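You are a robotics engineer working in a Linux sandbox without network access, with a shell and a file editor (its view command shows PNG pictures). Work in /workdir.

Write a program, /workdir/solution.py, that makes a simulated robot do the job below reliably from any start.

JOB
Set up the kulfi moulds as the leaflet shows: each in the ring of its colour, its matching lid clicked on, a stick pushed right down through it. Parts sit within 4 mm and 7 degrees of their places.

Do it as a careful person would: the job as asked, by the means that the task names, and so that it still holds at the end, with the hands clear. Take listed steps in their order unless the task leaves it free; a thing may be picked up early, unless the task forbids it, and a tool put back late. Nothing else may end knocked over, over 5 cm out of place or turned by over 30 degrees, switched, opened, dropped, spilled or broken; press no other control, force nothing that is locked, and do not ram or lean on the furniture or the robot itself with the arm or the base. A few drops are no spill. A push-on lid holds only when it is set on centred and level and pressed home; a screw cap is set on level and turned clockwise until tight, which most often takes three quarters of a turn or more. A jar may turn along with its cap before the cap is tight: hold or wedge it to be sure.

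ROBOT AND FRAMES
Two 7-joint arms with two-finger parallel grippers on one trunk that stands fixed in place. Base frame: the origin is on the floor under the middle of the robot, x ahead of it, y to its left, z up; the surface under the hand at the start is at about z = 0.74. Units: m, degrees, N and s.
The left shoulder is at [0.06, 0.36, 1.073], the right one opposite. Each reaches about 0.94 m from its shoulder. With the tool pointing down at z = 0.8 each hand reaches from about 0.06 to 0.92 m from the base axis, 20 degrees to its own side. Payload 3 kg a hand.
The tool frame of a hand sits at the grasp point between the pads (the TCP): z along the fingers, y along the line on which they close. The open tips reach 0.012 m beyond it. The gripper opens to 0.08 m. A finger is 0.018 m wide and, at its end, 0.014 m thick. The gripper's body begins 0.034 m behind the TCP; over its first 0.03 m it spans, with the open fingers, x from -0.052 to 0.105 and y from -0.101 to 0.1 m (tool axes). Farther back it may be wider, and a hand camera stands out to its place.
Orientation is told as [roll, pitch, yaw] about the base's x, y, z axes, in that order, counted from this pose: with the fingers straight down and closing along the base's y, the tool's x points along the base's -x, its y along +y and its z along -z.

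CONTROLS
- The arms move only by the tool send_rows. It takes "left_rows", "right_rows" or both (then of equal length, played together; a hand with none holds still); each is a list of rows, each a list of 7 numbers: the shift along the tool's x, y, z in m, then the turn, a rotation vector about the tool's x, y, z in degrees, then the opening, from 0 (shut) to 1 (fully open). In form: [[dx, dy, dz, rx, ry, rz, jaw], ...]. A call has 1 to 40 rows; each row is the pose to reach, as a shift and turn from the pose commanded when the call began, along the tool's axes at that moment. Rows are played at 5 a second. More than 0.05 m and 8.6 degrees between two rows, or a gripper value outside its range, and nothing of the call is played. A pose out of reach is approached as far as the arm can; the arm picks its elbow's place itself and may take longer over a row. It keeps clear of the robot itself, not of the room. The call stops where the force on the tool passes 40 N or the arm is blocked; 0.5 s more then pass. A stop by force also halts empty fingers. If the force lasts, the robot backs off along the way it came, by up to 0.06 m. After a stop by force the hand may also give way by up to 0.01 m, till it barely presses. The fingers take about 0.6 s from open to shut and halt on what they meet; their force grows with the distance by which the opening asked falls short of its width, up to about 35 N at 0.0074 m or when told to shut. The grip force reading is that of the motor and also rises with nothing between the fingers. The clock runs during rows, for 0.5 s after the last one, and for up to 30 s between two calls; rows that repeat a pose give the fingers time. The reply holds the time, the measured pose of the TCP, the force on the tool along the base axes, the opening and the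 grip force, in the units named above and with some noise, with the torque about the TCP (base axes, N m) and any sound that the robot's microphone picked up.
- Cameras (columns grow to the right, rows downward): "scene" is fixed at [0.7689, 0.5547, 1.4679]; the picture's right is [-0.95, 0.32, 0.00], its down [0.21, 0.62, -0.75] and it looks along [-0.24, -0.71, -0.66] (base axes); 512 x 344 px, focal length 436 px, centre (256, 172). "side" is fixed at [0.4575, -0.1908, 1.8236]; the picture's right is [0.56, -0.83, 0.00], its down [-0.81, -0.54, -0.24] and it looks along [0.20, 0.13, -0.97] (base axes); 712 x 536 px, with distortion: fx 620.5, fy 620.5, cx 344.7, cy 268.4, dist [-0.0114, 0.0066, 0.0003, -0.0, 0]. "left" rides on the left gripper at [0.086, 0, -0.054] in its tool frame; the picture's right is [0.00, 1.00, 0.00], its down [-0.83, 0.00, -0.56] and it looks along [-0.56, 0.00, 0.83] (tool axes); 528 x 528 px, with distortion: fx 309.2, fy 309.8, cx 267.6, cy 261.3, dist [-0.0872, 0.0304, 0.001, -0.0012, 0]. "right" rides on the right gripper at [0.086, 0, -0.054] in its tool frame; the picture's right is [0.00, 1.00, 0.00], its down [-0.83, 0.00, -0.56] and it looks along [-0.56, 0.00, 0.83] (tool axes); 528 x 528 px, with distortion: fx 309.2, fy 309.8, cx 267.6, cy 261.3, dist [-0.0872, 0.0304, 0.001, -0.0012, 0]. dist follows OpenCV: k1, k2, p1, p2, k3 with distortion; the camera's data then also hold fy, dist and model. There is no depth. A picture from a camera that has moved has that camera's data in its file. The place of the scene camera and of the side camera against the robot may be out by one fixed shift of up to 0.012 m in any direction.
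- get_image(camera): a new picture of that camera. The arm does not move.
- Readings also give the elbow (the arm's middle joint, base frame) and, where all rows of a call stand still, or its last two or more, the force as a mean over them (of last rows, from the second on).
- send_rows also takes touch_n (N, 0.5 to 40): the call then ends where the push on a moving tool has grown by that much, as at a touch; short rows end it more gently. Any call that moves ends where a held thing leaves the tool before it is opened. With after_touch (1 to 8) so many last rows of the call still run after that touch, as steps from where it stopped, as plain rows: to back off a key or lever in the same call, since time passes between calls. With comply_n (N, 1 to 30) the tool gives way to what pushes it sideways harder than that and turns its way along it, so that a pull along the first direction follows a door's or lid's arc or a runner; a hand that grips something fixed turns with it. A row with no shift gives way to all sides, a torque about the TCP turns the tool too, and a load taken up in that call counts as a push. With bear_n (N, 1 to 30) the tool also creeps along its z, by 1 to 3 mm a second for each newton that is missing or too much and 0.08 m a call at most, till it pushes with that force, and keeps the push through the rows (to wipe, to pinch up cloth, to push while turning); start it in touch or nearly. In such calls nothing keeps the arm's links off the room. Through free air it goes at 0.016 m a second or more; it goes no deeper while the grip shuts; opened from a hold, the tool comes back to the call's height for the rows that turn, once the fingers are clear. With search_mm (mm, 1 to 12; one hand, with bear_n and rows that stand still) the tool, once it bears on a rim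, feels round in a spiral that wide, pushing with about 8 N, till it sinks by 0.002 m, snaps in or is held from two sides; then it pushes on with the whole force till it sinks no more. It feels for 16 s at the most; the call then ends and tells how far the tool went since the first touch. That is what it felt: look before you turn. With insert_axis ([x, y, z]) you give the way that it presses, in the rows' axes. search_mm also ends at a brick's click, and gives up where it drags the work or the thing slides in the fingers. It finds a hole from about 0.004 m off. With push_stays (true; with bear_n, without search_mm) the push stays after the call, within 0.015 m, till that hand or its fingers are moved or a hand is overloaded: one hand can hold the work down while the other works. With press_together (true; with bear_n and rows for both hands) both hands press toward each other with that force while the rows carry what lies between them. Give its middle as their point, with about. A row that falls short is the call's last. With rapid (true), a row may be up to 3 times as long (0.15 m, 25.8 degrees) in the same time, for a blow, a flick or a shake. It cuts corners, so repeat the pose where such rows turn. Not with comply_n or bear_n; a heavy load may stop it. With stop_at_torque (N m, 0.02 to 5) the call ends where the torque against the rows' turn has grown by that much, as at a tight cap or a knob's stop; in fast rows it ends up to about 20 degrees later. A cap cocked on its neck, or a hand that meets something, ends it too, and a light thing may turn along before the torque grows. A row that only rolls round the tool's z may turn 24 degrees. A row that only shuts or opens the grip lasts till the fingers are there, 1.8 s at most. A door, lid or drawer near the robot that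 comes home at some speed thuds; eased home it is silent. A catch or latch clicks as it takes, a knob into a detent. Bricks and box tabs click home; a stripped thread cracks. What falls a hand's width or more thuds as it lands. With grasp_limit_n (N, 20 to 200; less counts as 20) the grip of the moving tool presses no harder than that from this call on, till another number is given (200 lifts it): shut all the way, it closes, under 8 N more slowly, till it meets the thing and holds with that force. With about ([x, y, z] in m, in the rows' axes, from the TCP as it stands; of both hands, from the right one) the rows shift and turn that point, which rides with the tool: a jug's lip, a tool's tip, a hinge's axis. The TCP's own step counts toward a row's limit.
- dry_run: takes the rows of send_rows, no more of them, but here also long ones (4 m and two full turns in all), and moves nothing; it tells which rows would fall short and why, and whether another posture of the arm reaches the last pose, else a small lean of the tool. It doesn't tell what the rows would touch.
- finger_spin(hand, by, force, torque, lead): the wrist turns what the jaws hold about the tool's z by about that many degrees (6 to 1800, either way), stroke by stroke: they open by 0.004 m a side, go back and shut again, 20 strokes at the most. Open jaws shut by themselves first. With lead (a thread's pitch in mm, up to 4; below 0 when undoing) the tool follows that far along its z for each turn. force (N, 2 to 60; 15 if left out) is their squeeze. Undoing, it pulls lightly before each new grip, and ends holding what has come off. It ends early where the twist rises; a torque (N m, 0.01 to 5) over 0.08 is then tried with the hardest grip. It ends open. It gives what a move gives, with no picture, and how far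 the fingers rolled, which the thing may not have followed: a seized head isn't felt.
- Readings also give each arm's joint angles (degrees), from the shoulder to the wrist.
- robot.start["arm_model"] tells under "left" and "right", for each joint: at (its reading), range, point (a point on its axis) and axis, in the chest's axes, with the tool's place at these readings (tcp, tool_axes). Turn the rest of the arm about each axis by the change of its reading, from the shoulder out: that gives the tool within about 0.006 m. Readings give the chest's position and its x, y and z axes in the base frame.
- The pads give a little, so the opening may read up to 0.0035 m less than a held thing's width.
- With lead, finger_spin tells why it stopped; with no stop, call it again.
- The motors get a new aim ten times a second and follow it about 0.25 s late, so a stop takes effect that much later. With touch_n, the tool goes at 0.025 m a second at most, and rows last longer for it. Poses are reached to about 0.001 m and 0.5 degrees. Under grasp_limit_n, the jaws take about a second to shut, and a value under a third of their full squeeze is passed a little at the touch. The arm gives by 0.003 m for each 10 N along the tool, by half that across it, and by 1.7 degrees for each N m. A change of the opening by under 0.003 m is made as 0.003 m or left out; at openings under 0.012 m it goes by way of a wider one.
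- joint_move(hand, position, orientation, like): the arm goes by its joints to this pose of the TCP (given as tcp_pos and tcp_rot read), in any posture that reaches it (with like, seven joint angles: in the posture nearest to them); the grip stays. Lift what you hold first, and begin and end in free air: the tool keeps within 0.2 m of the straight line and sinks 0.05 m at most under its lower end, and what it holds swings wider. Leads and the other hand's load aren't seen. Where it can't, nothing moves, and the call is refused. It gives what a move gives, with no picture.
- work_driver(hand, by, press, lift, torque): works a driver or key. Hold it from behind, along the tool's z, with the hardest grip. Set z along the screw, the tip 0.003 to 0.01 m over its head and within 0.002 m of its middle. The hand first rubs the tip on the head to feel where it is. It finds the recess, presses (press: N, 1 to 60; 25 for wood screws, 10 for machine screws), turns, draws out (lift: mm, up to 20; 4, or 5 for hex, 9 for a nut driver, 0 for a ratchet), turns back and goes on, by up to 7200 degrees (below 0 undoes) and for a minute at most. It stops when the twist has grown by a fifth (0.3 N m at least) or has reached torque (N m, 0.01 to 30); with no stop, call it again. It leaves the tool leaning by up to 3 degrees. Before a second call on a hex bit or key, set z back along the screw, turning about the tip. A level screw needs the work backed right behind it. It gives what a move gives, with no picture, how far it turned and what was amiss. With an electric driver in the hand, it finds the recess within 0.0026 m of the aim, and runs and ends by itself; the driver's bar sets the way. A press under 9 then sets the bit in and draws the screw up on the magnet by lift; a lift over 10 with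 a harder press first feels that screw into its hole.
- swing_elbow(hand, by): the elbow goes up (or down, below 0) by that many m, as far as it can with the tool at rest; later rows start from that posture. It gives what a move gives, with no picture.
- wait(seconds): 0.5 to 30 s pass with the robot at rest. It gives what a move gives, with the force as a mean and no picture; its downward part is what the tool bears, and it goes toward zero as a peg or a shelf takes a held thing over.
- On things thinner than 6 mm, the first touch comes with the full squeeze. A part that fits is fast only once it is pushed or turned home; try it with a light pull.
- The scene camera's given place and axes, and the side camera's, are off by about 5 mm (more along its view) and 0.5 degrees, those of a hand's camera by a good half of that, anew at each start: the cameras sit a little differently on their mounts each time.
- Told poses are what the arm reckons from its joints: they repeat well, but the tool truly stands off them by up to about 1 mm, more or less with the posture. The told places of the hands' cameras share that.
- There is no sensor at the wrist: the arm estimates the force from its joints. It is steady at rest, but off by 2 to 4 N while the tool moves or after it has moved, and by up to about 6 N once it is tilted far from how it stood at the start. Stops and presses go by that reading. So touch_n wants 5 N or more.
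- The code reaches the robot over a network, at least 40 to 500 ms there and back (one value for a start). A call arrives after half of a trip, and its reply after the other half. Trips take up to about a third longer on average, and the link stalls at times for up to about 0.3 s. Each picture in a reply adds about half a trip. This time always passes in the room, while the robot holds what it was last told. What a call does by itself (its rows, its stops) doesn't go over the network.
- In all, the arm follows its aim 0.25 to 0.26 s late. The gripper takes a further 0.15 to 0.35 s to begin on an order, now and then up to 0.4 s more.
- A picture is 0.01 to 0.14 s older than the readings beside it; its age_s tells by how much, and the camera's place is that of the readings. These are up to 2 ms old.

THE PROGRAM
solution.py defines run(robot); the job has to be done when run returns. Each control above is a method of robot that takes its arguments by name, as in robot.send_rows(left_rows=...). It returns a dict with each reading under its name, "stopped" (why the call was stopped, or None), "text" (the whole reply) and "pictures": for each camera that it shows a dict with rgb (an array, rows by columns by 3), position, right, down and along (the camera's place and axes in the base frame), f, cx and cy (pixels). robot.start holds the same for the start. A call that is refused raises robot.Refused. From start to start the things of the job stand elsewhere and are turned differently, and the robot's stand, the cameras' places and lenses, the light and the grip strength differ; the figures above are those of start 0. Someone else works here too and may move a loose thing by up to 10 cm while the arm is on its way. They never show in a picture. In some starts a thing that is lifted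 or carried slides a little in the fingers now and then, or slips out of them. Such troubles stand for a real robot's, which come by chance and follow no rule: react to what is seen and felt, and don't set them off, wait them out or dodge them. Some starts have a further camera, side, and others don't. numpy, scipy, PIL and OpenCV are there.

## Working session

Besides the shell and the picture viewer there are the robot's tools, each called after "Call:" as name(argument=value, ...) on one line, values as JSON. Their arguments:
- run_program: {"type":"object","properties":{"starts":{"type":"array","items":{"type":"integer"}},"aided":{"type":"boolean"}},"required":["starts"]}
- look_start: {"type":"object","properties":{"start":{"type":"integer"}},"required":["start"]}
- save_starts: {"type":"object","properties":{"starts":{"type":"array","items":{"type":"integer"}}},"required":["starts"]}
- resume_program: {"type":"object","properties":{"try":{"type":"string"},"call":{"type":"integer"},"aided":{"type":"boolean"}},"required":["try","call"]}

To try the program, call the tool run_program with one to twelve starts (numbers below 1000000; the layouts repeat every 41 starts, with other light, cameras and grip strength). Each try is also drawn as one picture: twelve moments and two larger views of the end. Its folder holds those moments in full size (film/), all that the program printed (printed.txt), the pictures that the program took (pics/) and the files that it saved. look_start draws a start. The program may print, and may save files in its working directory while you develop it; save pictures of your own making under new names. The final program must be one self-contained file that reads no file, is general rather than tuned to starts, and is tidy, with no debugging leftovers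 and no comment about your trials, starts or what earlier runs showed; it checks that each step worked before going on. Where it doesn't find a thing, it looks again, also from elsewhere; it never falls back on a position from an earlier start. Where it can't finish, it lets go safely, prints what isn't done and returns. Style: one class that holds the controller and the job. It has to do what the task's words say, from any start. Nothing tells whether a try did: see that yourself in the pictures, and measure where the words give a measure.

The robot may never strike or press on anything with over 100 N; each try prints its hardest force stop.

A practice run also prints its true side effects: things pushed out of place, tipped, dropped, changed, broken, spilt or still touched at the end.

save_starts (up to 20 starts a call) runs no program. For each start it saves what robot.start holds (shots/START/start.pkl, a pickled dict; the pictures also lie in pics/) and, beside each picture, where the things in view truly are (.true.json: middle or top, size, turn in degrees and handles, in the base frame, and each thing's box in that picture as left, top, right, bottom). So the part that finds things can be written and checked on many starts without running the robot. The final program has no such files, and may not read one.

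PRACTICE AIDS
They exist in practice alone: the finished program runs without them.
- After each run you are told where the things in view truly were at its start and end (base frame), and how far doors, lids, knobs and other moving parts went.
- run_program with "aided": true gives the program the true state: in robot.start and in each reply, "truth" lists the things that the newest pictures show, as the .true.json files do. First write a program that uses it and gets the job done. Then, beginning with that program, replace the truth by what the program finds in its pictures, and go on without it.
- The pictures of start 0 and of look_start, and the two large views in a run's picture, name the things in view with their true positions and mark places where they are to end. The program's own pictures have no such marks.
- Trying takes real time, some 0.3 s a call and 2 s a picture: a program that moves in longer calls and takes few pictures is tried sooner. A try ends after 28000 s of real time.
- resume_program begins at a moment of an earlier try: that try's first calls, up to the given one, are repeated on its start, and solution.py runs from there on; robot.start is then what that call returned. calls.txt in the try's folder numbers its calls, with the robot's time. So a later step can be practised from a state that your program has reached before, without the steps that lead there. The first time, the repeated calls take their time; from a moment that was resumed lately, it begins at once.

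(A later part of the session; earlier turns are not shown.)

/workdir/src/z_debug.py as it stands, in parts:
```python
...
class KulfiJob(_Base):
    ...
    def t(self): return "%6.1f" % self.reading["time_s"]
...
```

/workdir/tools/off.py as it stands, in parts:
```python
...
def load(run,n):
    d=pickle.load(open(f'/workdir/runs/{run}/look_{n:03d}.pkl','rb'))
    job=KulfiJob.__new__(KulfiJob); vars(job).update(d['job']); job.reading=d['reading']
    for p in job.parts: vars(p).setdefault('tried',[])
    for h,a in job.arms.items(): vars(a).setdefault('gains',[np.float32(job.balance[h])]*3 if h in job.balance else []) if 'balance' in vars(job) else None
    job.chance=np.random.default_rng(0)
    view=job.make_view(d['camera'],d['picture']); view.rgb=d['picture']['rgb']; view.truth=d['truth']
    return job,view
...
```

Call:
run_program(starts=[47,55,58,59,60,61,62,63,64,65,66,67], aided=true)

```text
start 47: the program ran to its end; ended at 742 s after 424 calls; force stops 0; side effects: none; picture: runs/022_start47/film.png
truly, at the start (base frame, m): red mould middle [0.732, 0.187, 0.786], turned 141.0 degrees; bamboo stick middle [0.765, 0.14, 0.812], turned -90.0 degrees; yellow mould middle [0.531, 0.246, 0.786], turned 115.0 degrees; bamboo stick middle [0.765, 0.1, 0.812], turned -90.0 degrees; green mould middle [0.656, 0.32, 0.786], turned -90.0 degrees; bamboo stick middle [0.765, 0.06, 0.812], turned -90.0 degrees; blue mould middle [0.73, 0.266, 0.786], turned 96.0 degrees; bamboo stick middle [0.765, 0.02, 0.812], turned -90.0 degrees; pink mould middle [0.549, 0.372, 0.786], turned 85.0 degrees; bamboo stick middle [0.765, -0.02, 0.812], turned -90.0 degrees; purple mould middle [0.647, 0.208, 0.786], turned -45.0 degrees; bamboo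 stick middle [0.765, -0.06, 0.812], turned -90.0 degrees; red mould lid middle [0.566, -0.24, 0.761], turned -90.0 degrees; yellow mould lid middle [0.786, -0.108, 0.761], turned -179.0 degrees; green mould lid middle [0.673, -0.118, 0.761], turned -84.0 degrees; blue mould lid middle [0.523, -0.139, 0.761], turned 12.0 degrees
truly, at the end (base frame, m): red mould middle [0.651, 0.109, 0.792], turned -162.0 degrees; bamboo stick middle [0.583, 0.108, 0.82], turned -92.0 degrees; yellow mould middle [0.65, 0.041, 0.792], turned 96.0 degrees; bamboo stick middle [0.582, 0.041, 0.82], turned -61.0 degrees; green mould middle [0.651, -0.027, 0.792], turned -119.0 degrees; bamboo stick middle [0.583, -0.027, 0.82], turned -76.0 degrees; blue mould middle [0.583, 0.108, 0.792], turned 65.0 degrees; bamboo stick middle [0.651, 0.109, 0.82], turned -104.0 degrees; pink mould middle [0.582, 0.041, 0.792], turned 44.0 degrees; bamboo stick middle [0.65, 0.041, 0.82], turned -104.0 degrees; purple mould middle [0.583, -0.027, 0.792], turned -45.0 degrees; bamboo stick middle [0.651, -0.027, 0.82], turned -114.0 degrees; red mould lid middle [0.651, 0.109, 0.834], turned -73.0 degrees; yellow mould lid middle [0.65, 0.041, 0.834], turned -115.0 degrees; green mould lid middle [0.651, -0.027, 0.834], turned -129.0 degrees; blue mould lid middle [0.583, 0.108, 0.834], turned 20.0 degrees
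All six moulds are set up.

start 55: the program ran to its end; ended at 824 s after 465 calls; force stops 0; side effects: none; picture: runs/022_start55/film.png
truly, at the start (base frame, m): red mould middle [0.735, 0.234, 0.786], turned -180.0 degrees; bamboo stick middle [0.765, 0.14, 0.812], turned -90.0 degrees; yellow mould middle [0.575, 0.205, 0.786], turned 54.0 degrees; bamboo stick middle [0.765, 0.1, 0.812], turned -90.0 degrees; green mould middle [0.652, 0.343, 0.786], turned -91.0 degrees; bamboo stick middle [0.765, 0.06, 0.812], turned -90.0 degrees; blue mould middle [0.806, 0.344, 0.786], turned -159.0 degrees; bamboo stick middle [0.765, 0.02, 0.812], turned -90.0 degrees; pink mould middle [0.562, 0.279, 0.786], turned -49.0 degrees; bamboo stick middle [0.765, -0.02, 0.812], turned -90.0 degrees; purple mould middle [0.656, 0.23, 0.786], turned -90.0 degrees; bamboo stick middle [0.765, -0.06, 0.812], turned -90.0 degrees; red mould lid middle [0.566, -0.24, 0.761], turned -90.0 degrees; yellow mould lid middle [0.763, -0.124, 0.761], turned -42.0 degrees; green mould lid middle [0.656, -0.15, 0.761], turned -90.0 degrees; blue mould lid middle [0.584, -0.155, 0.761], turned 120.0 degrees
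truly, at the end (base frame, m): red mould middle [0.651, 0.108, 0.792], turned 151.0 degrees; bamboo stick middle [0.583, 0.109, 0.82], turned -92.0 degrees; yellow mould middle [0.651, 0.039, 0.792], turned 45.0 degrees; bamboo stick middle [0.583, 0.04, 0.82], turned -66.0 degrees; green mould middle [0.651, -0.028, 0.792], turned 145.0 degrees; bamboo stick middle [0.583, -0.029, 0.82], turned -76.0 degrees; blue mould middle [0.583, 0.109, 0.792], turned 162.0 degrees; bamboo stick middle [0.651, 0.108, 0.82], turned -104.0 degrees; pink mould middle [0.583, 0.04, 0.792], turned -80.0 degrees; bamboo stick middle [0.651, 0.039, 0.82], turned -104.0 degrees; purple mould middle [0.583, -0.029, 0.792], turned 163.0 degrees; bamboo stick middle [0.651, -0.028, 0.82], turned -114.0 degrees; red mould lid middle [0.651, 0.108, 0.834], turned -71.0 degrees; yellow mould lid middle [0.651, 0.039, 0.834], turned -40.0 degrees; green mould lid middle [0.651, -0.028, 0.834], turned -124.0 degrees; blue mould lid middle [0.583, 0.109, 0.834], turned 119.0 degrees
All six moulds are set up.

start 58: the program ran to its end; ended at 694 s after 433 calls; force stops 1, the hardest at 40 N; side effects: none; picture: runs/022_start58/film.png
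truly, at the start (base frame, m): red mould middle [0.777, 0.113, 0.786], turned 116.0 degrees; bamboo stick middle [0.766, 0.04, 0.811], turned -90.0 degrees; yellow mould middle [0.537, 0.124, 0.786], turned 133.0 degrees; bamboo stick middle [0.766, 0.0, 0.811], turned -90.0 degrees; green mould middle [0.646, 0.228, 0.786], turned 54.0 degrees; bamboo stick middle [0.766, -0.04, 0.811], turned -90.0 degrees; blue mould middle [0.793, 0.19, 0.786], turned -38.0 degrees; bamboo stick middle [0.766, -0.08, 0.811], turned -90.0 degrees; pink mould middle [0.543, 0.219, 0.786], turned -148.0 degrees; bamboo stick middle [0.766, -0.12, 0.811], turned -90.0 degrees; purple mould middle [0.633, 0.084, 0.786], turned 178.0 degrees; bamboo stick middle [0.766, -0.16, 0.811], turned -90.0 degrees; red mould lid middle [0.566, -0.34, 0.761], turned -90.0 degrees; yellow mould lid middle [0.726, -0.233, 0.761], turned -152.0 degrees; green mould lid middle [0.643, -0.235, 0.761], turned 145.0 degrees; blue mould lid middle [0.566, -0.25, 0.761], turned -90.0 degrees
truly, at the end (base frame, m): red mould middle [0.65, 0.009, 0.792], turned 126.0 degrees; bamboo stick middle [0.582, 0.008, 0.82], turned -102.0 degrees; yellow mould middle [0.65, -0.06, 0.792], turned 124.0 degrees; bamboo stick middle [0.582, -0.059, 0.82], turned -114.0 degrees; green mould middle [0.651, -0.128, 0.792], turned 25.0 degrees; bamboo stick middle [0.582, -0.127, 0.82], turned -114.0 degrees; blue mould middle [0.583, 0.008, 0.792], turned -55.0 degrees; bamboo stick middle [0.65, 0.009, 0.82], turned -114.0 degrees; pink mould middle [0.582, -0.059, 0.792], turned -169.0 degrees; bamboo stick middle [0.65, -0.06, 0.82], turned -114.0 degrees; purple mould middle [0.582, -0.127, 0.792], turned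 -150.0 degrees; bamboo stick middle [0.651, -0.128, 0.821], turned -124.0 degrees; red mould lid middle [0.65, 0.009, 0.834], turned -50.0 degrees; yellow mould lid middle [0.65, -0.06, 0.834], turned -119.0 degrees; green mould lid middle [0.651, -0.128, 0.834], turned 96.0 degrees; blue mould lid middle [0.583, 0.008, 0.834], turned -89.0 degrees
Setback: the green ring's stick is not surely home
All six moulds are set up.

start 59: the program ran to its end; ended at 699 s after 427 calls; force stops 0; side effects: none; picture: runs/022_start59/film.png
truly, at the start (base frame, m): red mould middle [0.795, 0.167, 0.786], turned 37.0 degrees; bamboo stick middle [0.765, 0.09, 0.812], turned -90.0 degrees; yellow mould middle [0.544, 0.204, 0.786], turned -97.0 degrees; bamboo stick middle [0.765, 0.05, 0.812], turned -90.0 degrees; green mould middle [0.656, 0.27, 0.786], turned -90.0 degrees; bamboo stick middle [0.765, 0.01, 0.812], turned -90.0 degrees; blue mould middle [0.754, 0.293, 0.786], turned 7.0 degrees; bamboo stick middle [0.765, -0.03, 0.812], turned -90.0 degrees; pink mould middle [0.568, 0.312, 0.786], turned -168.0 degrees; bamboo stick middle [0.765, -0.07, 0.812], turned -90.0 degrees; purple mould middle [0.64, 0.203, 0.786], turned 42.0 degrees; bamboo stick middle [0.765, -0.11, 0.812], turned -90.0 degrees; red mould lid middle [0.566, -0.29, 0.761], turned -90.0 degrees; yellow mould lid middle [0.788, -0.169, 0.761], turned 148.0 degrees; green mould lid middle [0.669, -0.271, 0.761], turned 29.0 degrees; blue mould lid middle [0.539, -0.195, 0.761], turned -1.0 degrees
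truly, at the end (base frame, m): red mould middle [0.65, 0.059, 0.792], turned -25.0 degrees; bamboo stick middle [0.581, 0.058, 0.82], turned -102.0 degrees; yellow mould middle [0.65, -0.01, 0.792], turned -119.0 degrees; bamboo stick middle [0.582, -0.009, 0.82], turned -76.0 degrees; green mould middle [0.65, -0.078, 0.792], turned -148.0 degrees; bamboo stick middle [0.582, -0.077, 0.82], turned -103.0 degrees; blue mould middle [0.581, 0.058, 0.792], turned -20.0 degrees; bamboo stick middle [0.65, 0.059, 0.82], turned -104.0 degrees; pink mould middle [0.582, -0.009, 0.792], turned 165.0 degrees; bamboo stick middle [0.65, -0.01, 0.82], turned -114.0 degrees; purple mould middle [0.582, -0.078, 0.792], turned 21.0 degrees; bamboo stick middle [0.65, -0.078, 0.82], turned -116.0 degrees; red mould lid middle [0.65, 0.059, 0.834], turned -61.0 degrees; yellow mould lid middle [0.65, -0.01, 0.834], turned -146.0 degrees; green mould lid middle [0.65, -0.078, 0.834], turned 52.0 degrees; blue mould lid middle [0.581, 0.058, 0.834], turned 26.0 degrees
All six moulds are set up.

start 60: the program ran to its end; ended at 861 s after 508 calls; force stops 1, the hardest at 40 N; side effects: none; picture: runs/022_start60/film.png
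truly, at the start (base frame, m): red mould middle [0.726, 0.1, 0.786], turned 120.0 degrees; bamboo stick middle [0.765, 0.04, 0.812], turned -90.0 degrees; yellow mould middle [0.538, 0.136, 0.786], turned 52.0 degrees; bamboo stick middle [0.765, 0.0, 0.812], turned -90.0 degrees; green mould middle [0.627, 0.24, 0.786], turned 71.0 degrees; bamboo stick middle [0.765, -0.04, 0.812], turned -90.0 degrees; blue mould middle [0.806, 0.253, 0.786], turned 74.0 degrees; bamboo stick middle [0.765, -0.08, 0.812], turned -90.0 degrees; pink mould middle [0.546, 0.232, 0.786], turned 80.0 degrees; bamboo stick middle [0.765, -0.12, 0.812], turned -90.0 degrees; purple mould middle [0.656, 0.13, 0.786], turned -90.0 degrees; bamboo stick middle [0.765, -0.16, 0.812], turned -90.0 degrees; red mould lid middle [0.566, -0.34, 0.761], turned -90.0 degrees; yellow mould lid middle [0.725, -0.216, 0.761], turned 43.0 degrees; green mould lid middle [0.647, -0.211, 0.761], turned 92.0 degrees; blue mould lid middle [0.522, -0.264, 0.761], turned -69.0 degrees
truly, at the end (base frame, m): red mould middle [0.651, 0.009, 0.792], turned -97.0 degrees; bamboo stick middle [0.582, 0.008, 0.82], turned -102.0 degrees; yellow mould middle [0.65, -0.06, 0.792], turned 51.0 degrees; bamboo stick middle [0.583, -0.059, 0.82], turned -114.0 degrees; green mould middle [0.65, -0.127, 0.792], turned -55.0 degrees; bamboo stick middle [0.583, -0.128, 0.82], turned -16.0 degrees; blue mould middle [0.582, 0.008, 0.792], turned 45.0 degrees; bamboo stick middle [0.65, 0.008, 0.82], turned -126.0 degrees; pink mould middle [0.583, -0.059, 0.792], turned 75.0 degrees; bamboo stick middle [0.65, -0.06, 0.82], turned -114.0 degrees; purple mould middle [0.583, -0.128, 0.792], turned 131.0 degrees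; bamboo stick middle [0.65, -0.127, 0.82], turned -123.0 degrees; red mould lid middle [0.651, 0.009, 0.834], turned -57.0 degrees; yellow mould lid middle [0.65, -0.06, 0.834], turned -22.0 degrees; green mould lid middle [0.65, -0.127, 0.834], turned 43.0 degrees; blue mould lid middle [0.582, 0.008, 0.834], turned -37.0 degrees
Setback: the red ring's mould slipped out of the fingers
All six moulds are set up.

start 61: the program ran to its end; ended at 697 s after 417 calls; force stops 0; side effects: none; picture: runs/022_start61/film.png
truly, at the start (base frame, m): red mould middle [0.746, 0.23, 0.786], turned -90.0 degrees; bamboo stick middle [0.765, 0.14, 0.812], turned -90.0 degrees; yellow mould middle [0.566, 0.23, 0.786], turned -90.0 degrees; bamboo stick middle [0.765, 0.1, 0.812], turned -90.0 degrees; green mould middle [0.667, 0.356, 0.786], turned -129.0 degrees; bamboo stick middle [0.765, 0.06, 0.812], turned -90.0 degrees; blue mould middle [0.784, 0.372, 0.786], turned 175.0 degrees; bamboo stick middle [0.765, 0.02, 0.812], turned -90.0 degrees; pink mould middle [0.531, 0.298, 0.786], turned 127.0 degrees; bamboo stick middle [0.765, -0.02, 0.812], turned -90.0 degrees; purple mould middle [0.656, 0.23, 0.786], turned -90.0 degrees; bamboo stick middle [0.765, -0.06, 0.812], turned -90.0 degrees; red mould lid middle [0.58, -0.23, 0.761], turned 30.0 degrees; yellow mould lid middle [0.735, -0.16, 0.761], turned 56.0 degrees; green mould lid middle [0.656, -0.15, 0.761], turned -90.0 degrees; blue mould lid middle [0.566, -0.15, 0.761], turned -90.0 degrees
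truly, at the end (base frame, m): red mould middle [0.651, 0.109, 0.792], turned -111.0 degrees; bamboo stick middle [0.582, 0.108, 0.82], turned -92.0 degrees; yellow mould middle [0.651, 0.041, 0.792], turned -111.0 degrees; bamboo stick middle [0.582, 0.041, 0.82], turned -66.0 degrees; green mould middle [0.651, -0.027, 0.792], turned -163.0 degrees; bamboo stick middle [0.582, -0.028, 0.82], turned -76.0 degrees; blue mould middle [0.582, 0.109, 0.792], turned 135.0 degrees; bamboo stick middle [0.651, 0.109, 0.82], turned -104.0 degrees; pink mould middle [0.582, 0.041, 0.792], turned 99.0 degrees; bamboo stick middle [0.651, 0.041, 0.82], turned -104.0 degrees; purple mould middle [0.582, -0.028, 0.792], turned -107.0 degrees; bamboo stick middle [0.651, -0.027, 0.82], turned -114.0 degrees; red mould lid middle [0.651, 0.109, 0.834], turned 50.0 degrees; yellow mould lid middle [0.651, 0.041, 0.834], turned 97.0 degrees; green mould lid middle [0.651, -0.027, 0.834], turned -132.0 degrees; blue mould lid middle [0.582, 0.109, 0.834], turned -90.0 degrees
All six moulds are set up.

start 62: the program ran to its end; ended at 809 s after 428 calls; force stops 0; side effects: none; picture: runs/022_start62/film.png
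truly, at the start (base frame, m): red mould middle [0.746, 0.03, 0.786], turned -90.0 degrees; bamboo stick middle [0.765, -0.06, 0.812], turned -90.0 degrees; yellow mould middle [0.566, 0.03, 0.786], turned -90.0 degrees; bamboo stick middle [0.765, -0.1, 0.812], turned -90.0 degrees; green mould middle [0.654, 0.167, 0.786], turned 171.0 degrees; bamboo stick middle [0.765, -0.14, 0.812], turned -90.0 degrees; blue mould middle [0.739, 0.171, 0.786], turned 175.0 degrees; bamboo stick middle [0.765, -0.18, 0.812], turned -90.0 degrees; pink mould middle [0.585, 0.104, 0.786], turned 11.0 degrees; bamboo stick middle [0.765, -0.22, 0.812], turned -90.0 degrees; purple mould middle [0.661, 0.013, 0.786], turned -127.0 degrees; bamboo stick middle [0.765, -0.26, 0.812], turned -90.0 degrees; red mould lid middle [0.566, -0.44, 0.761], turned -90.0 degrees; yellow mould lid middle [0.762, -0.316, 0.761], turned -42.0 degrees; green mould lid middle [0.666, -0.376, 0.761], turned -5.0 degrees; blue mould lid middle [0.566, -0.35, 0.761], turned -90.0 degrees
truly, at the end (base frame, m): red mould middle [0.651, -0.092, 0.792], turned -110.0 degrees; bamboo stick middle [0.583, -0.091, 0.82], turned -88.0 degrees; yellow mould middle [0.65, -0.16, 0.792], turned -90.0 degrees; bamboo stick middle [0.583, -0.16, 0.82], turned -124.0 degrees; green mould middle [0.65, -0.228, 0.792], turned 151.0 degrees; bamboo stick middle [0.582, -0.227, 0.82], turned -124.0 degrees; blue mould middle [0.582, -0.091, 0.792], turned 146.0 degrees; bamboo stick middle [0.651, -0.092, 0.82], turned -114.0 degrees; pink mould middle [0.583, -0.16, 0.792], turned 12.0 degrees; bamboo stick middle [0.65, -0.16, 0.82], turned -129.0 degrees; purple mould middle [0.582, -0.227, 0.792], turned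 -145.0 degrees; bamboo stick middle [0.65, -0.228, 0.82], turned -124.0 degrees; red mould lid middle [0.651, -0.092, 0.834], turned -39.0 degrees; yellow mould lid middle [0.65, -0.16, 0.834], turned -41.0 degrees; green mould lid middle [0.65, -0.228, 0.834], turned 34.0 degrees; blue mould lid middle [0.582, -0.091, 0.834], turned -90.0 degrees
Setback: the purple ring's mould slipped out of the fingers
All six moulds are set up.

start 63: the program ran to its end; ended at 809 s after 430 calls; force stops 0; side effects: none; picture: runs/022_start63/film.png
truly, at the start (base frame, m): red mould middle [0.735, 0.219, 0.786], turned -151.0 degrees; bamboo stick middle [0.765, 0.14, 0.812], turned -90.0 degrees; yellow mould middle [0.542, 0.274, 0.786], turned -30.0 degrees; bamboo stick middle [0.765, 0.1, 0.812], turned -90.0 degrees; green mould middle [0.701, 0.385, 0.786], turned 170.0 degrees; bamboo stick middle [0.765, 0.06, 0.812], turned -90.0 degrees; blue mould middle [0.78, 0.314, 0.786], turned -82.0 degrees; bamboo stick middle [0.765, 0.02, 0.812], turned -90.0 degrees; pink mould middle [0.546, 0.385, 0.786], turned -61.0 degrees; bamboo stick middle [0.765, -0.02, 0.812], turned -90.0 degrees; purple mould middle [0.627, 0.257, 0.786], turned -167.0 degrees; bamboo stick middle [0.765, -0.06, 0.812], turned -90.0 degrees; red mould lid middle [0.566, -0.24, 0.761], turned -90.0 degrees; yellow mould lid middle [0.786, -0.151, 0.761], turned -155.0 degrees; green mould lid middle [0.653, -0.162, 0.761], turned 145.0 degrees; blue mould lid middle [0.548, -0.162, 0.761], turned 109.0 degrees
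truly, at the end (base frame, m): red mould middle [0.65, 0.108, 0.792], turned -172.0 degrees; bamboo stick middle [0.582, 0.108, 0.82], turned -92.0 degrees; yellow mould middle [0.65, 0.041, 0.792], turned -58.0 degrees; bamboo stick middle [0.582, 0.04, 0.82], turned -66.0 degrees; green mould middle [0.651, -0.027, 0.792], turned 135.0 degrees; bamboo stick middle [0.582, -0.028, 0.82], turned -76.0 degrees; blue mould middle [0.582, 0.109, 0.792], turned -113.0 degrees; bamboo stick middle [0.65, 0.108, 0.82], turned -104.0 degrees; pink mould middle [0.583, 0.04, 0.792], turned -103.0 degrees; bamboo stick middle [0.65, 0.041, 0.82], turned -104.0 degrees; purple mould middle [0.582, -0.028, 0.792], turned 172.0 degrees; bamboo stick middle [0.651, -0.027, 0.82], turned -114.0 degrees; red mould lid middle [0.65, 0.108, 0.834], turned -70.0 degrees; yellow mould lid middle [0.65, 0.041, 0.834], turned -94.0 degrees; green mould lid middle [0.651, -0.027, 0.834], turned 113.0 degrees; blue mould lid middle [0.582, 0.109, 0.834], turned 119.0 degrees
All six moulds are set up.

start 64: the program ran to its end; ended at 695 s after 426 calls; force stops 0; side effects: none; picture: runs/022_start64/film.png
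truly, at the start (base frame, m): red mould middle [0.784, 0.165, 0.786], turned 47.0 degrees; bamboo stick middle [0.815, 0.09, 0.812], turned -90.0 degrees; yellow mould middle [0.624, 0.204, 0.786], turned 147.0 degrees; bamboo stick middle [0.815, 0.05, 0.812], turned -90.0 degrees; green mould middle [0.747, 0.337, 0.786], turned 93.0 degrees; bamboo stick middle [0.815, 0.01, 0.812], turned -90.0 degrees; blue mould middle [0.87, 0.278, 0.786], turned -39.0 degrees; bamboo stick middle [0.815, -0.03, 0.812], turned -90.0 degrees; pink mould middle [0.592, 0.294, 0.786], turned -66.0 degrees; bamboo stick middle [0.815, -0.07, 0.812], turned -90.0 degrees; purple mould middle [0.698, 0.137, 0.786], turned -174.0 degrees; bamboo stick middle [0.815, -0.11, 0.812], turned -90.0 degrees; red mould lid middle [0.577, -0.276, 0.761], turned 38.0 degrees; yellow mould lid middle [0.824, -0.19, 0.761], turned 3.0 degrees; green mould lid middle [0.681, -0.17, 0.761], turned -92.0 degrees; blue mould lid middle [0.616, -0.2, 0.761], turned -90.0 degrees
truly, at the end (base frame, m): red mould middle [0.701, 0.058, 0.792], turned 26.0 degrees; bamboo stick middle [0.632, 0.058, 0.82], turned -102.0 degrees; yellow mould middle [0.701, -0.009, 0.792], turned 127.0 degrees; bamboo stick middle [0.632, -0.01, 0.82], turned -76.0 degrees; green mould middle [0.701, -0.078, 0.792], turned 66.0 degrees; bamboo stick middle [0.632, -0.078, 0.82], turned -102.0 degrees; blue mould middle [0.632, 0.058, 0.792], turned -72.0 degrees; bamboo stick middle [0.701, 0.059, 0.82], turned -94.0 degrees; pink mould middle [0.632, -0.01, 0.792], turned -97.0 degrees; bamboo stick middle [0.701, -0.01, 0.82], turned -94.0 degrees; purple mould middle [0.632, -0.078, 0.792], turned -135.0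 degrees; bamboo stick middle [0.701, -0.077, 0.82], turned -114.0 degrees; red mould lid middle [0.701, 0.058, 0.834], turned 76.0 degrees; yellow mould lid middle [0.701, -0.009, 0.834], turned -7.0 degrees; green mould lid middle [0.701, -0.078, 0.834], turned -140.0 degrees; blue mould lid middle [0.632, 0.058, 0.834], turned -82.0 degrees
All six moulds are set up.

start 65: the program ran to its end; ended at 787 s after 427 calls; force stops 0; side effects: none; picture: runs/022_start65/film.png
truly, at the start (base frame, m): red mould middle [0.85, 0.033, 0.786], turned -48.0 degrees; bamboo stick middle [0.815, -0.06, 0.812], turned -90.0 degrees; yellow mould middle [0.584, 0.06, 0.786], turned 3.0 degrees; bamboo stick middle [0.815, -0.1, 0.812], turned -90.0 degrees; green mould middle [0.752, 0.177, 0.786], turned 60.0 degrees; bamboo stick middle [0.815, -0.14, 0.812], turned -90.0 degrees; blue mould middle [0.826, 0.165, 0.786], turned 41.0 degrees; bamboo stick middle [0.815, -0.18, 0.812], turned -90.0 degrees; pink mould middle [0.6, 0.158, 0.786], turned 77.0 degrees; bamboo stick middle [0.815, -0.22, 0.812], turned -90.0 degrees; purple mould middle [0.731, 0.001, 0.786], turned 157.0 degrees; bamboo stick middle [0.815, -0.26, 0.812], turned -90.0 degrees; red mould lid middle [0.616, -0.44, 0.761], turned -90.0 degrees; yellow mould lid middle [0.806, -0.333, 0.761], turned 34.0 degrees; green mould lid middle [0.693, -0.336, 0.761], turned -106.0 degrees; blue mould lid middle [0.616, -0.35, 0.761], turned -90.0 degrees
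truly, at the end (base frame, m): red mould middle [0.7, -0.091, 0.792], turned -47.0 degrees; bamboo stick middle [0.632, -0.092, 0.82], turned -93.0 degrees; yellow mould middle [0.701, -0.159, 0.792], turned 5.0 degrees; bamboo stick middle [0.634, -0.16, 0.82], turned -124.0 degrees; green mould middle [0.701, -0.227, 0.792], turned 39.0 degrees; bamboo stick middle [0.633, -0.227, 0.82], turned -124.0 degrees; blue mould middle [0.632, -0.092, 0.792], turned 10.0 degrees; bamboo stick middle [0.7, -0.091, 0.82], turned -114.0 degrees; pink mould middle [0.633, -0.16, 0.792], turned 75.0 degrees; bamboo stick middle [0.701, -0.159, 0.82], turned -26.0 degrees; purple mould middle [0.632, -0.227, 0.792], turned 147.0 degrees; bamboo stick middle [0.701, -0.227, 0.82], turned -26.0 degrees; red mould lid middle [0.7, -0.091, 0.834], turned -38.0 degrees; yellow mould lid middle [0.701, -0.159, 0.834], turned 45.0 degrees; green mould lid middle [0.701, -0.227, 0.834], turned -166.0 degrees; blue mould lid middle [0.632, -0.092, 0.834], turned -90.0 degrees
All six moulds are set up.

start 66: the program ran to its end; ended at 813 s after 468 calls; force stops 0; side effects: none; picture: runs/022_start66/film.png
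truly, at the start (base frame, m): red mould middle [0.782, 0.179, 0.786], turned 43.0 degrees; bamboo stick middle [0.815, 0.09, 0.812], turned -90.0 degrees; yellow mould middle [0.633, 0.208, 0.786], turned -104.0 degrees; bamboo stick middle [0.815, 0.05, 0.812], turned -90.0 degrees; green mould middle [0.701, 0.297, 0.786], turned 156.0 degrees; bamboo stick middle [0.815, 0.01, 0.812], turned -90.0 degrees; blue mould middle [0.806, 0.318, 0.786], turned -178.0 degrees; bamboo stick middle [0.815, -0.03, 0.812], turned -90.0 degrees; pink mould middle [0.575, 0.286, 0.786], turned -171.0 degrees; bamboo stick middle [0.815, -0.07, 0.812], turned -90.0 degrees; purple mould middle [0.706, 0.18, 0.786], turned -90.0 degrees; bamboo stick middle [0.815, -0.11, 0.812], turned -90.0 degrees; red mould lid middle [0.616, -0.29, 0.761], turned -90.0 degrees; yellow mould lid middle [0.796, -0.2, 0.761], turned -90.0 degrees; green mould lid middle [0.717, -0.17, 0.761], turned -156.0 degrees; blue mould lid middle [0.616, -0.2, 0.761], turned -90.0 degrees
truly, at the end (base frame, m): red mould middle [0.7, 0.059, 0.792], turned 17.0 degrees; bamboo stick middle [0.632, 0.059, 0.82], turned -102.0 degrees; yellow mould middle [0.701, -0.008, 0.792], turned -134.0 degrees; bamboo stick middle [0.632, -0.01, 0.82], turned -76.0 degrees; green mould middle [0.7, -0.077, 0.792], turned -134.0 degrees; bamboo stick middle [0.632, -0.078, 0.82], turned -112.0 degrees; blue mould middle [0.632, 0.059, 0.792], turned -20.0 degrees; bamboo stick middle [0.7, 0.059, 0.82], turned -94.0 degrees; pink mould middle [0.632, -0.01, 0.792], turned 158.0 degrees; bamboo stick middle [0.701, -0.008, 0.82], turned -104.0 degrees; purple mould middle [0.632, -0.078, 0.792], turned -102.0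 degrees; bamboo stick middle [0.7, -0.077, 0.82], turned -102.0 degrees; red mould lid middle [0.7, 0.059, 0.834], turned -64.0 degrees; yellow mould lid middle [0.701, -0.008, 0.834], turned -109.0 degrees; green mould lid middle [0.7, -0.077, 0.834], turned 143.0 degrees; blue mould lid middle [0.632, 0.059, 0.834], turned -89.0 degrees
All six moulds are set up.

start 67: the program ran to its end; ended at 654 s after 428 calls; force stops 0; side effects: none; picture: runs/022_start67/film.png
truly, at the start (base frame, m): red mould middle [0.796, 0.18, 0.786], turned -90.0 degrees; bamboo stick middle [0.815, 0.09, 0.812], turned -90.0 degrees; yellow mould middle [0.573, 0.208, 0.786], turned -176.0 degrees; bamboo stick middle [0.815, 0.05, 0.812], turned -90.0 degrees; green mould middle [0.718, 0.32, 0.786], turned 75.0 degrees; bamboo stick middle [0.815, 0.01, 0.812], turned -90.0 degrees; blue mould middle [0.827, 0.279, 0.786], turned 113.0 degrees; bamboo stick middle [0.815, -0.03, 0.812], turned -90.0 degrees; pink mould middle [0.616, 0.27, 0.786], turned -90.0 degrees; bamboo stick middle [0.815, -0.07, 0.812], turned -90.0 degrees; purple mould middle [0.68, 0.229, 0.786], turned 14.0 degrees; bamboo stick middle [0.815, -0.11, 0.812], turned -90.0 degrees; red mould lid middle [0.616, -0.29, 0.761], turned -90.0 degrees; yellow mould lid middle [0.781, -0.2, 0.761], turned -23.0 degrees; green mould lid middle [0.692, -0.208, 0.761], turned -111.0 degrees; blue mould lid middle [0.616, -0.2, 0.761], turned -90.0 degrees
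truly, at the end (base frame, m): red mould middle [0.701, 0.059, 0.792], turned -110.0 degrees; bamboo stick middle [0.633, 0.058, 0.82], turned -102.0 degrees; yellow mould middle [0.701, -0.009, 0.792], turned 135.0 degrees; bamboo stick middle [0.633, -0.01, 0.82], turned -76.0 degrees; green mould middle [0.7, -0.078, 0.792], turned 45.0 degrees; bamboo stick middle [0.631, -0.078, 0.82], turned -102.0 degrees; blue mould middle [0.633, 0.058, 0.792], turned 81.0 degrees; bamboo stick middle [0.701, 0.059, 0.82], turned -84.0 degrees; pink mould middle [0.633, -0.01, 0.792], turned -121.0 degrees; bamboo stick middle [0.701, -0.009, 0.82], turned -104.0 degrees; purple mould middle [0.632, -0.078, 0.792], turned -7.0 degrees; bamboo stick middle [0.7, -0.078, 0.82], turned -102.0 degrees; red mould lid middle [0.701, 0.059, 0.834], turned -60.0 degrees; yellow mould lid middle [0.701, -0.009, 0.834], turned -43.0 degrees; green mould lid middle [0.7, -0.078, 0.834], turned -140.0 degrees; blue mould lid middle [0.633, 0.058, 0.834], turned -92.0 degrees
All six moulds are set up.
```

```bash
cd /workdir; grep -H "SETBACK\|CHANGED\|SEARCHED\|ASIDE\|PRESS_HOME\|DRAG\|LEANS\|passed its limit\|SURVEY.*lost" runs/022_*/log.txt | cut -c6-230
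```

```text
022_start55/log.txt:  CHANGED loose [0.652, 0.3441, 0.749] -> green ring's mould lost [0.652, 0.3441, 0.7865] lean 0 az 0 err [-90.0, 46.1, 18.5] true tilt 84
022_start55/log.txt:SEARCHED green ring's mould loose [0.7419, 0.2996, 0.769] lean 84 az -31 err [-0.1, 1.6, 1.0] true tilt 84 19s
022_start55/log.txt:ASIDE purple ring's mould
022_start58/log.txt: 480.6 SETBACK the green ring's stick is not surely home
022_start58/log.txt:PRESS_HOME green ring's stick loose [0.6523, -0.1275, 0.8234] lean 0 az 9 err [2.3, 0.5, -74.6] true tilt 1
022_start58/log.txt: 532.8  send r 5 [0.767, -0.0796, 0.8595] [49.8, 0.2] F [0.9, 0.8, -0.6] w 0.0048 29.8 q [15.0, 54.0, 11.0, 69.0, -10.0, 59.0, -24.0]   STOP stopped in row 1 (right hand): the force on the tool passed its 
022_start60/log.txt:  CHANGED loose [0.6263, 0.2404, 0.749] -> green ring's mould lost [0.6263, 0.2404, 0.7865] lean 0 az 0 err [-88.7, 48.4, 18.5] true tilt 84
022_start60/log.txt:SEARCHED green ring's mould loose [0.7139, 0.1925, 0.7693] lean 84 az -29 err [-1.1, 0.5, 1.3] true tilt 84 26s
022_start60/log.txt:ASIDE purple ring's mould
022_start60/log.txt: 219.2 SETBACK the red ring's mould slipped out of the fingers
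022_start60/log.txt:SEARCHED red ring's mould loose [0.7308, 0.1509, 0.7688] lean 85 az 86 err [-1.2, -0.1, 0.8] true tilt 84 11s
022_start60/log.txt: 688.3  send r 5 [0.7667, -0.0804, 0.8595] [50.3, 0.2] F [-1.7, 0.7, -0.5] w 0.0048 34.1 q [21.0, 53.0, 1.0, 69.0, -1.0, 58.0, -28.0]   STOP stopped in row 1 (right hand): the force on the tool passed its 
022_start60/log.txt:  CHANGED loose [0.7634, -0.0405, 0.749] -> purple ring's stick lost [0.7634, -0.0403, 0.8115] lean 0 az 99 err [-2.6, -0.3, 0.5] true tilt 0
022_start60/log.txt:SEARCHED purple ring's stick loose [0.7662, -0.0404, 0.8115] lean 0 az 1 err [0.2, -0.4, 0.5] true tilt 0 14s
022_start62/log.txt: 192.5 SETBACK the purple ring's mould slipped out of the fingers
022_start62/log.txt:SEARCHED purple ring's mould loose [0.6594, 0.0157, 0.7859] lean 0 az -15 err [-0.6, 0.7, -0.1] true tilt 0 12s
022_start63/log.txt:  CHANGED loose [0.7897, -0.2679, 0.749] -> pink ring's lid loose [0.7696, -0.1735, 0.7617] lean 0 az 0 (no truth)
022_start65/log.txt:  CHANGED loose [0.8126, -0.2591, 0.749] -> green ring's stick lost [0.8125, -0.2591, 0.8115] lean 0 az 180 err [-3.5, 0.9, 0.5] true tilt 0
022_start65/log.txt:SEARCHED green ring's stick loose [0.8154, -0.2589, 0.8115] lean 0 az -29 err [-0.6, 1.1, 0.5] true tilt 0 10s
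022_start65/log.txt:  CHANGED loose [0.8133, -0.2183, 0.749] -> yellow ring's stick lost [0.8132, -0.2183, 0.8115] lean 0 az -164 err [-2.8, 1.7, 0.5] true tilt 0
022_start65/log.txt:SEARCHED yellow ring's stick loose [0.8153, -0.2188, 0.8115] lean 0 az -60 err [-0.7, 1.2, 0.5] true tilt 0 13s
022_start66/log.txt:  CHANGED loose [0.701, 0.2968, 0.749] -> green ring's mould lost [0.701, 0.2968, 0.7865] lean 0 az 0 err [-103.0, 29.8, 18.5] true tilt 84
022_start66/log.txt:SEARCHED green ring's mould loose [0.8098, 0.2787, 0.7689] lean 85 az -24 err [-0.2, -0.3, 0.9] true tilt 84 29s
022_start66/log.txt:ASIDE blue ring's mould
```

```bash
cd /workdir && n=$(grep -n "passed its limit" runs/022_start58/log.txt | head -1 | cut -d: -f1); sed -n "$((n-16)),$((n+16))p" runs/022_start58/log.txt | sed 's/ q \[[^]]*\]//' | cut -c1-200
```

```text
 517.7  send r 3 [0.6507, -0.0599, 0.8681] [29.6, 0.7] F [0.9, 0.5, 8.0] w 0.0046 29.6 foot [0.6519, -0.0594, 0.7575]   
 519.0  send r 3 [0.651, -0.0596, 0.8681] [29.6, 0.6] F [0.0, -1.0, 13.1] w 0.0046 30.1 foot [0.652, -0.0592, 0.7575]   
 520.4  send r 4 [0.6502, -0.0599, 0.8682] [29.7, 0.7] F [3.3, 1.4, 2.6] w 0.0046 29.9 foot [0.6514, -0.0594, 0.7576]   
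BORE yellow ring's stick True home 0.8683
 522.0  send r 3 [0.6493, -0.0594, 0.8673] [29.7, 0.3] F [0.8, 1.6, -1.1] w 0.0198 0.0    
 524.1  send r 7 [0.6494, -0.0592, 0.9366] [29.7, 0.3] F [1.4, 1.2, -0.4] w 0.0198 0.1    
 524.1  look 82 right
SITS yellow ring's stick True support 1.00 [0.1, -0.3, 0.0] lean 0.6 err [0.1, 0.4, 0.5] true tilt 0
PLAN red ring's stick right top depth 0.027 aside 0.0 yaw 50 tilt 0 pitch 0   0.1s
 526.1  send r 5 [0.7664, -0.08, 0.9592] [50.4, 0.2] F [1.0, 0.4, -0.8] w 0.0228 0.1    
 526.1  look 83 right
SIGHT True support 0.83 red ring's stick loose [0.7659, -0.0799, 0.8115] lean 0 az -22 err [-0.1, 0.1, 0.5] true tilt 0
 528.2  send r 6 [0.7658, -0.0802, 0.8996] [49.8, 0.2] F [1.4, 1.7, 0.2] w 0.0228 0.1    
 528.2  look 84 right
SIGHT True support 0.85 red ring's stick loose [0.7667, -0.0793, 0.8115] lean 0 az -15 err [0.7, 0.7, 0.5] true tilt 0
 531.7  send r 13 [0.767, -0.0795, 0.8591] [49.8, 0.2] F [1.1, 0.7, -0.4] w 0.0228 0.1  7.0  
 532.8  send r 5 [0.767, -0.0796, 0.8595] [49.8, 0.2] F [0.9, 0.8, -0.6] w 0.0048 29.8   STOP stopped in row 1 (right hand): the force on the tool passed its limit at 40 N (the readings are from after
 534.8  send r 7 [0.7668, -0.0799, 0.8995] [49.8, 0.2] F [1.6, 0.9, -0.8] w 0.0048 30.5 foot [0.7666, -0.0798, 0.789]   
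 536.5  send r 5 [0.7668, -0.0796, 0.9888] [49.8, 0.2] F [0.8, 1.5, -0.8] w 0.0046 30.3 foot [0.7666, -0.0795, 0.8783]   
 538.4  send r 6 [0.6512, 0.0097, 1.0018] [29.7, 0.1] F [1.8, 0.5, -0.6] w 0.0046 30.2 foot [0.6512, 0.0092, 0.8913]   
 538.4  look 85 right
SWING 0.8
SWING 1.7
GRIP red ring's stick support 0.81 dfoot [-0.0, 0.3, -3.4] dpitch -0.0 lean 0.0 err [1.0, 0.7, -0.8] true tilt 0
ENTRY red ring's stick True [0.6508, 0.0094, 0.8463] moved [-0.4, -0.1, -0.1] support 0.77 err [0.7, 0.3, -0.3] true tilt 0
 540.1  send r 4 [0.6508, 0.0093, 0.9599] [30.3, 0.7] F [0.9, 2.3, -1.5] w 0.0046 29.8 foot [0.6514, 0.01, 0.8528]   
 540.1  look 86 right
SWING -0.2
SWING -0.2
GRIP red ring's stick support 0.85 dfoot [-0.4, 0.0, -0.1] dpitch -0.2 lean 0.5 err [1.1, 1.0, -0.6] true tilt 1
 541.6  send r 3 [0.6499, 0.0081, 0.9598] [30.3, 0.7] F [1.6, 2.6, -1.4] w 0.0046 30.3 foot [0.6508, 0.0091, 0.8528]   
 543.5  send r 7 [0.6502, 0.0084, 0.9468] [30.3, 0.6] F [1.3, 1.8, -0.9] w 0.0046 30.2 foot [0.651, 0.0093, 0.8398] 6.0 STOP stopped in row 6 (right hand): the force on the tool changed by as much as 
 543.5  look 87 right
```

```bash
cd /workdir && for s in 55 60 66; do echo == $s; grep -v SURVEY runs/022_start$s/log.txt | sed -n '/look 9 /,/look 12 /p' | sed 's/ q \[[^]]*\]//' | cut -c1-170; done; cat > /tmp/v.py <<'EOF'
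import pickle
for s in (55,60,66):
    for n in (10,11,12,13):
        d=pickle.load(open(f'/workdir/runs/022_start{s}/look_{n:03d}.pkl','rb'))
        print(s,n,[(t['name'].split()[0],t['centre'],t['tilt']) for t in d['truth'] if t['name'].endswith(' mould') and t['name'].split()[0] in ('green','blue','red','purple')])
EOF
python3 /tmp/v.py; python3 - <<'EOF'
import pickle,cv2,numpy as np
rows=[]
for s in (55,60,66):
    rows.append(np.hstack([cv2.resize(cv2.cvtColor(pickle.load(open(f'/workdir/runs/022_start{s}/look_{n:03d}.pkl','rb'))['picture']['rgb'],cv2.COLOR_RGB2BGR),(380,380)) for n in (10,11,12,13)]))
cv2.imwrite('/workdir/view/t.png',np.vstack(rows))
EOF
```

```text
== 55
  40.7  look 9 left
  43.2  send l 6 [0.6498, 0.2606, 1.0493] [0.3, -12.0] F [2.3, -0.6, 0.0] w 0.0799 0.1    
  43.2  look 10 left
PLAN green ring's mould left top depth 0.024 aside 0.0 yaw 0 tilt 0 pitch 0   1.2s
  59.6  send l 7 [0.6518, 0.3449, 0.9123] [0.0, -0.3] F [-0.5, 1.9, -0.5] w 0.064 0.0    
  59.6  look 11 left
SIGHT True support 0.80 green ring's mould loose [0.652, 0.3441, 0.7865] lean 0 az 0 err [0.0, 1.1, 0.5] true tilt 0
  62.0  send l 6 [0.6523, 0.3442, 0.8518] [-0.0, 0.1] F [-0.9, 0.5, -1.5] w 0.064 0.0    
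  62.0  look 12 left
== 60
  39.4  look 9 left
  41.4  send l 5 [0.6482, 0.1603, 1.0496] [0.2, -12.1] F [-0.9, 1.2, 0.8] w 0.08 0.0    
  41.4  look 10 left
PLAN green ring's mould left top depth 0.024 aside 0.0 yaw -10 tilt 0 pitch 0   2.9s
  55.5  send l 7 [0.6268, 0.2411, 0.912] [-10.0, 0.1] F [1.0, -1.7, -1.2] w 0.064 0.0    
  55.5  look 11 left
SIGHT True support 0.84 green ring's mould loose [0.6263, 0.2404, 0.7865] lean 0 az 0 err [-0.7, 0.4, 0.5] true tilt 0
  57.7  send l 6 [0.6256, 0.24, 0.8515] [-10.0, 0.2] F [-0.3, -0.4, -0.9] w 0.064 0.0    
  57.7  look 12 left
== 66
  41.3  look 9 left
  43.2  send l 4 [0.6993, 0.2096, 1.049] [-0.2, -12.0] F [0.1, 1.3, -0.4] w 0.0799 0.0    
  43.2  look 10 left
PLAN green ring's mould left top depth 0.024 aside 0.0 yaw 0 tilt 0 pitch 0   2.9s
  56.6  send l 7 [0.7015, 0.2986, 0.9121] [-0.1, -0.1] F [-1.5, 0.0, 0.3] w 0.0641 0.0    
  56.6  look 11 left
SIGHT True support 0.82 green ring's mould loose [0.701, 0.2968, 0.7865] lean 0 az 0 err [-0.0, -0.2, 0.5] true tilt 0
  58.9  send l 6 [0.7011, 0.2963, 0.8526] [-0.1, -0.2] F [0.0, 0.5, 1.3] w 0.0641 0.2    
  58.9  look 12 left
55 10 [('red', [0.735, 0.234, 0.786], 0), ('green', [0.652, 0.343, 0.786], 0), ('blue', [0.806, 0.344, 0.786], 0), ('purple', [0.656, 0.23, 0.786], 0)]
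55 11 [('red', [0.735, 0.234, 0.786], 0), ('green', [0.652, 0.343, 0.786], 0), ('blue', [0.806, 0.344, 0.786], 0), ('purple', [0.656, 0.23, 0.786], 0)]
55 12 [('red', [0.735, 0.234, 0.786], 0), ('green', [0.742, 0.298, 0.768], 84), ('blue', [0.806, 0.344, 0.786], 0), ('purple', [0.656, 0.23, 0.786], 0)]
55 13 [('red', [0.735, 0.234, 0.786], 0), ('green', [0.742, 0.298, 0.768], 84), ('blue', [0.806, 0.344, 0.786], 0), ('purple', [0.656, 0.23, 0.786], 0)]
60 10 [('red', [0.726, 0.1, 0.786], 0), ('green', [0.627, 0.24, 0.786], 0), ('blue', [0.806, 0.253, 0.786], 0), ('purple', [0.656, 0.13, 0.786], 0)]
60 11 [('red', [0.726, 0.1, 0.786], 0), ('green', [0.627, 0.24, 0.786], 0), ('blue', [0.806, 0.253, 0.786], 0), ('purple', [0.656, 0.13, 0.786], 0)]
60 12 [('red', [0.726, 0.1, 0.786], 0), ('green', [0.715, 0.192, 0.768], 84), ('blue', [0.806, 0.253, 0.786], 0), ('purple', [0.656, 0.13, 0.786], 0)]
60 13 [('red', [0.726, 0.1, 0.786], 0), ('green', [0.715, 0.192, 0.768], 84), ('blue', [0.806, 0.253, 0.786], 0), ('purple', [0.656, 0.13, 0.786], 0)]
66 10 [('red', [0.782, 0.179, 0.786], 0), ('green', [0.701, 0.297, 0.786], 0), ('blue', [0.806, 0.318, 0.786], 0), ('purple', [0.706, 0.18, 0.786], 0)]
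66 11 [('red', [0.782, 0.179, 0.786], 0), ('green', [0.701, 0.297, 0.786], 0), ('blue', [0.806, 0.318, 0.786], 0), ('purple', [0.706, 0.18, 0.786], 0)]
66 12 [('red', [0.782, 0.179, 0.786], 0), ('green', [0.804, 0.267, 0.768], 84), ('blue', [0.806, 0.318, 0.786], 0), ('purple', [0.706, 0.18, 0.786], 0)]
66 13 [('red', [0.782, 0.179, 0.786], 0), ('green', [0.81, 0.279, 0.768], 84), ('blue', [0.806, 0.318, 0.786], 0), ('purple', [0.706, 0.18, 0.786], 0)]
```

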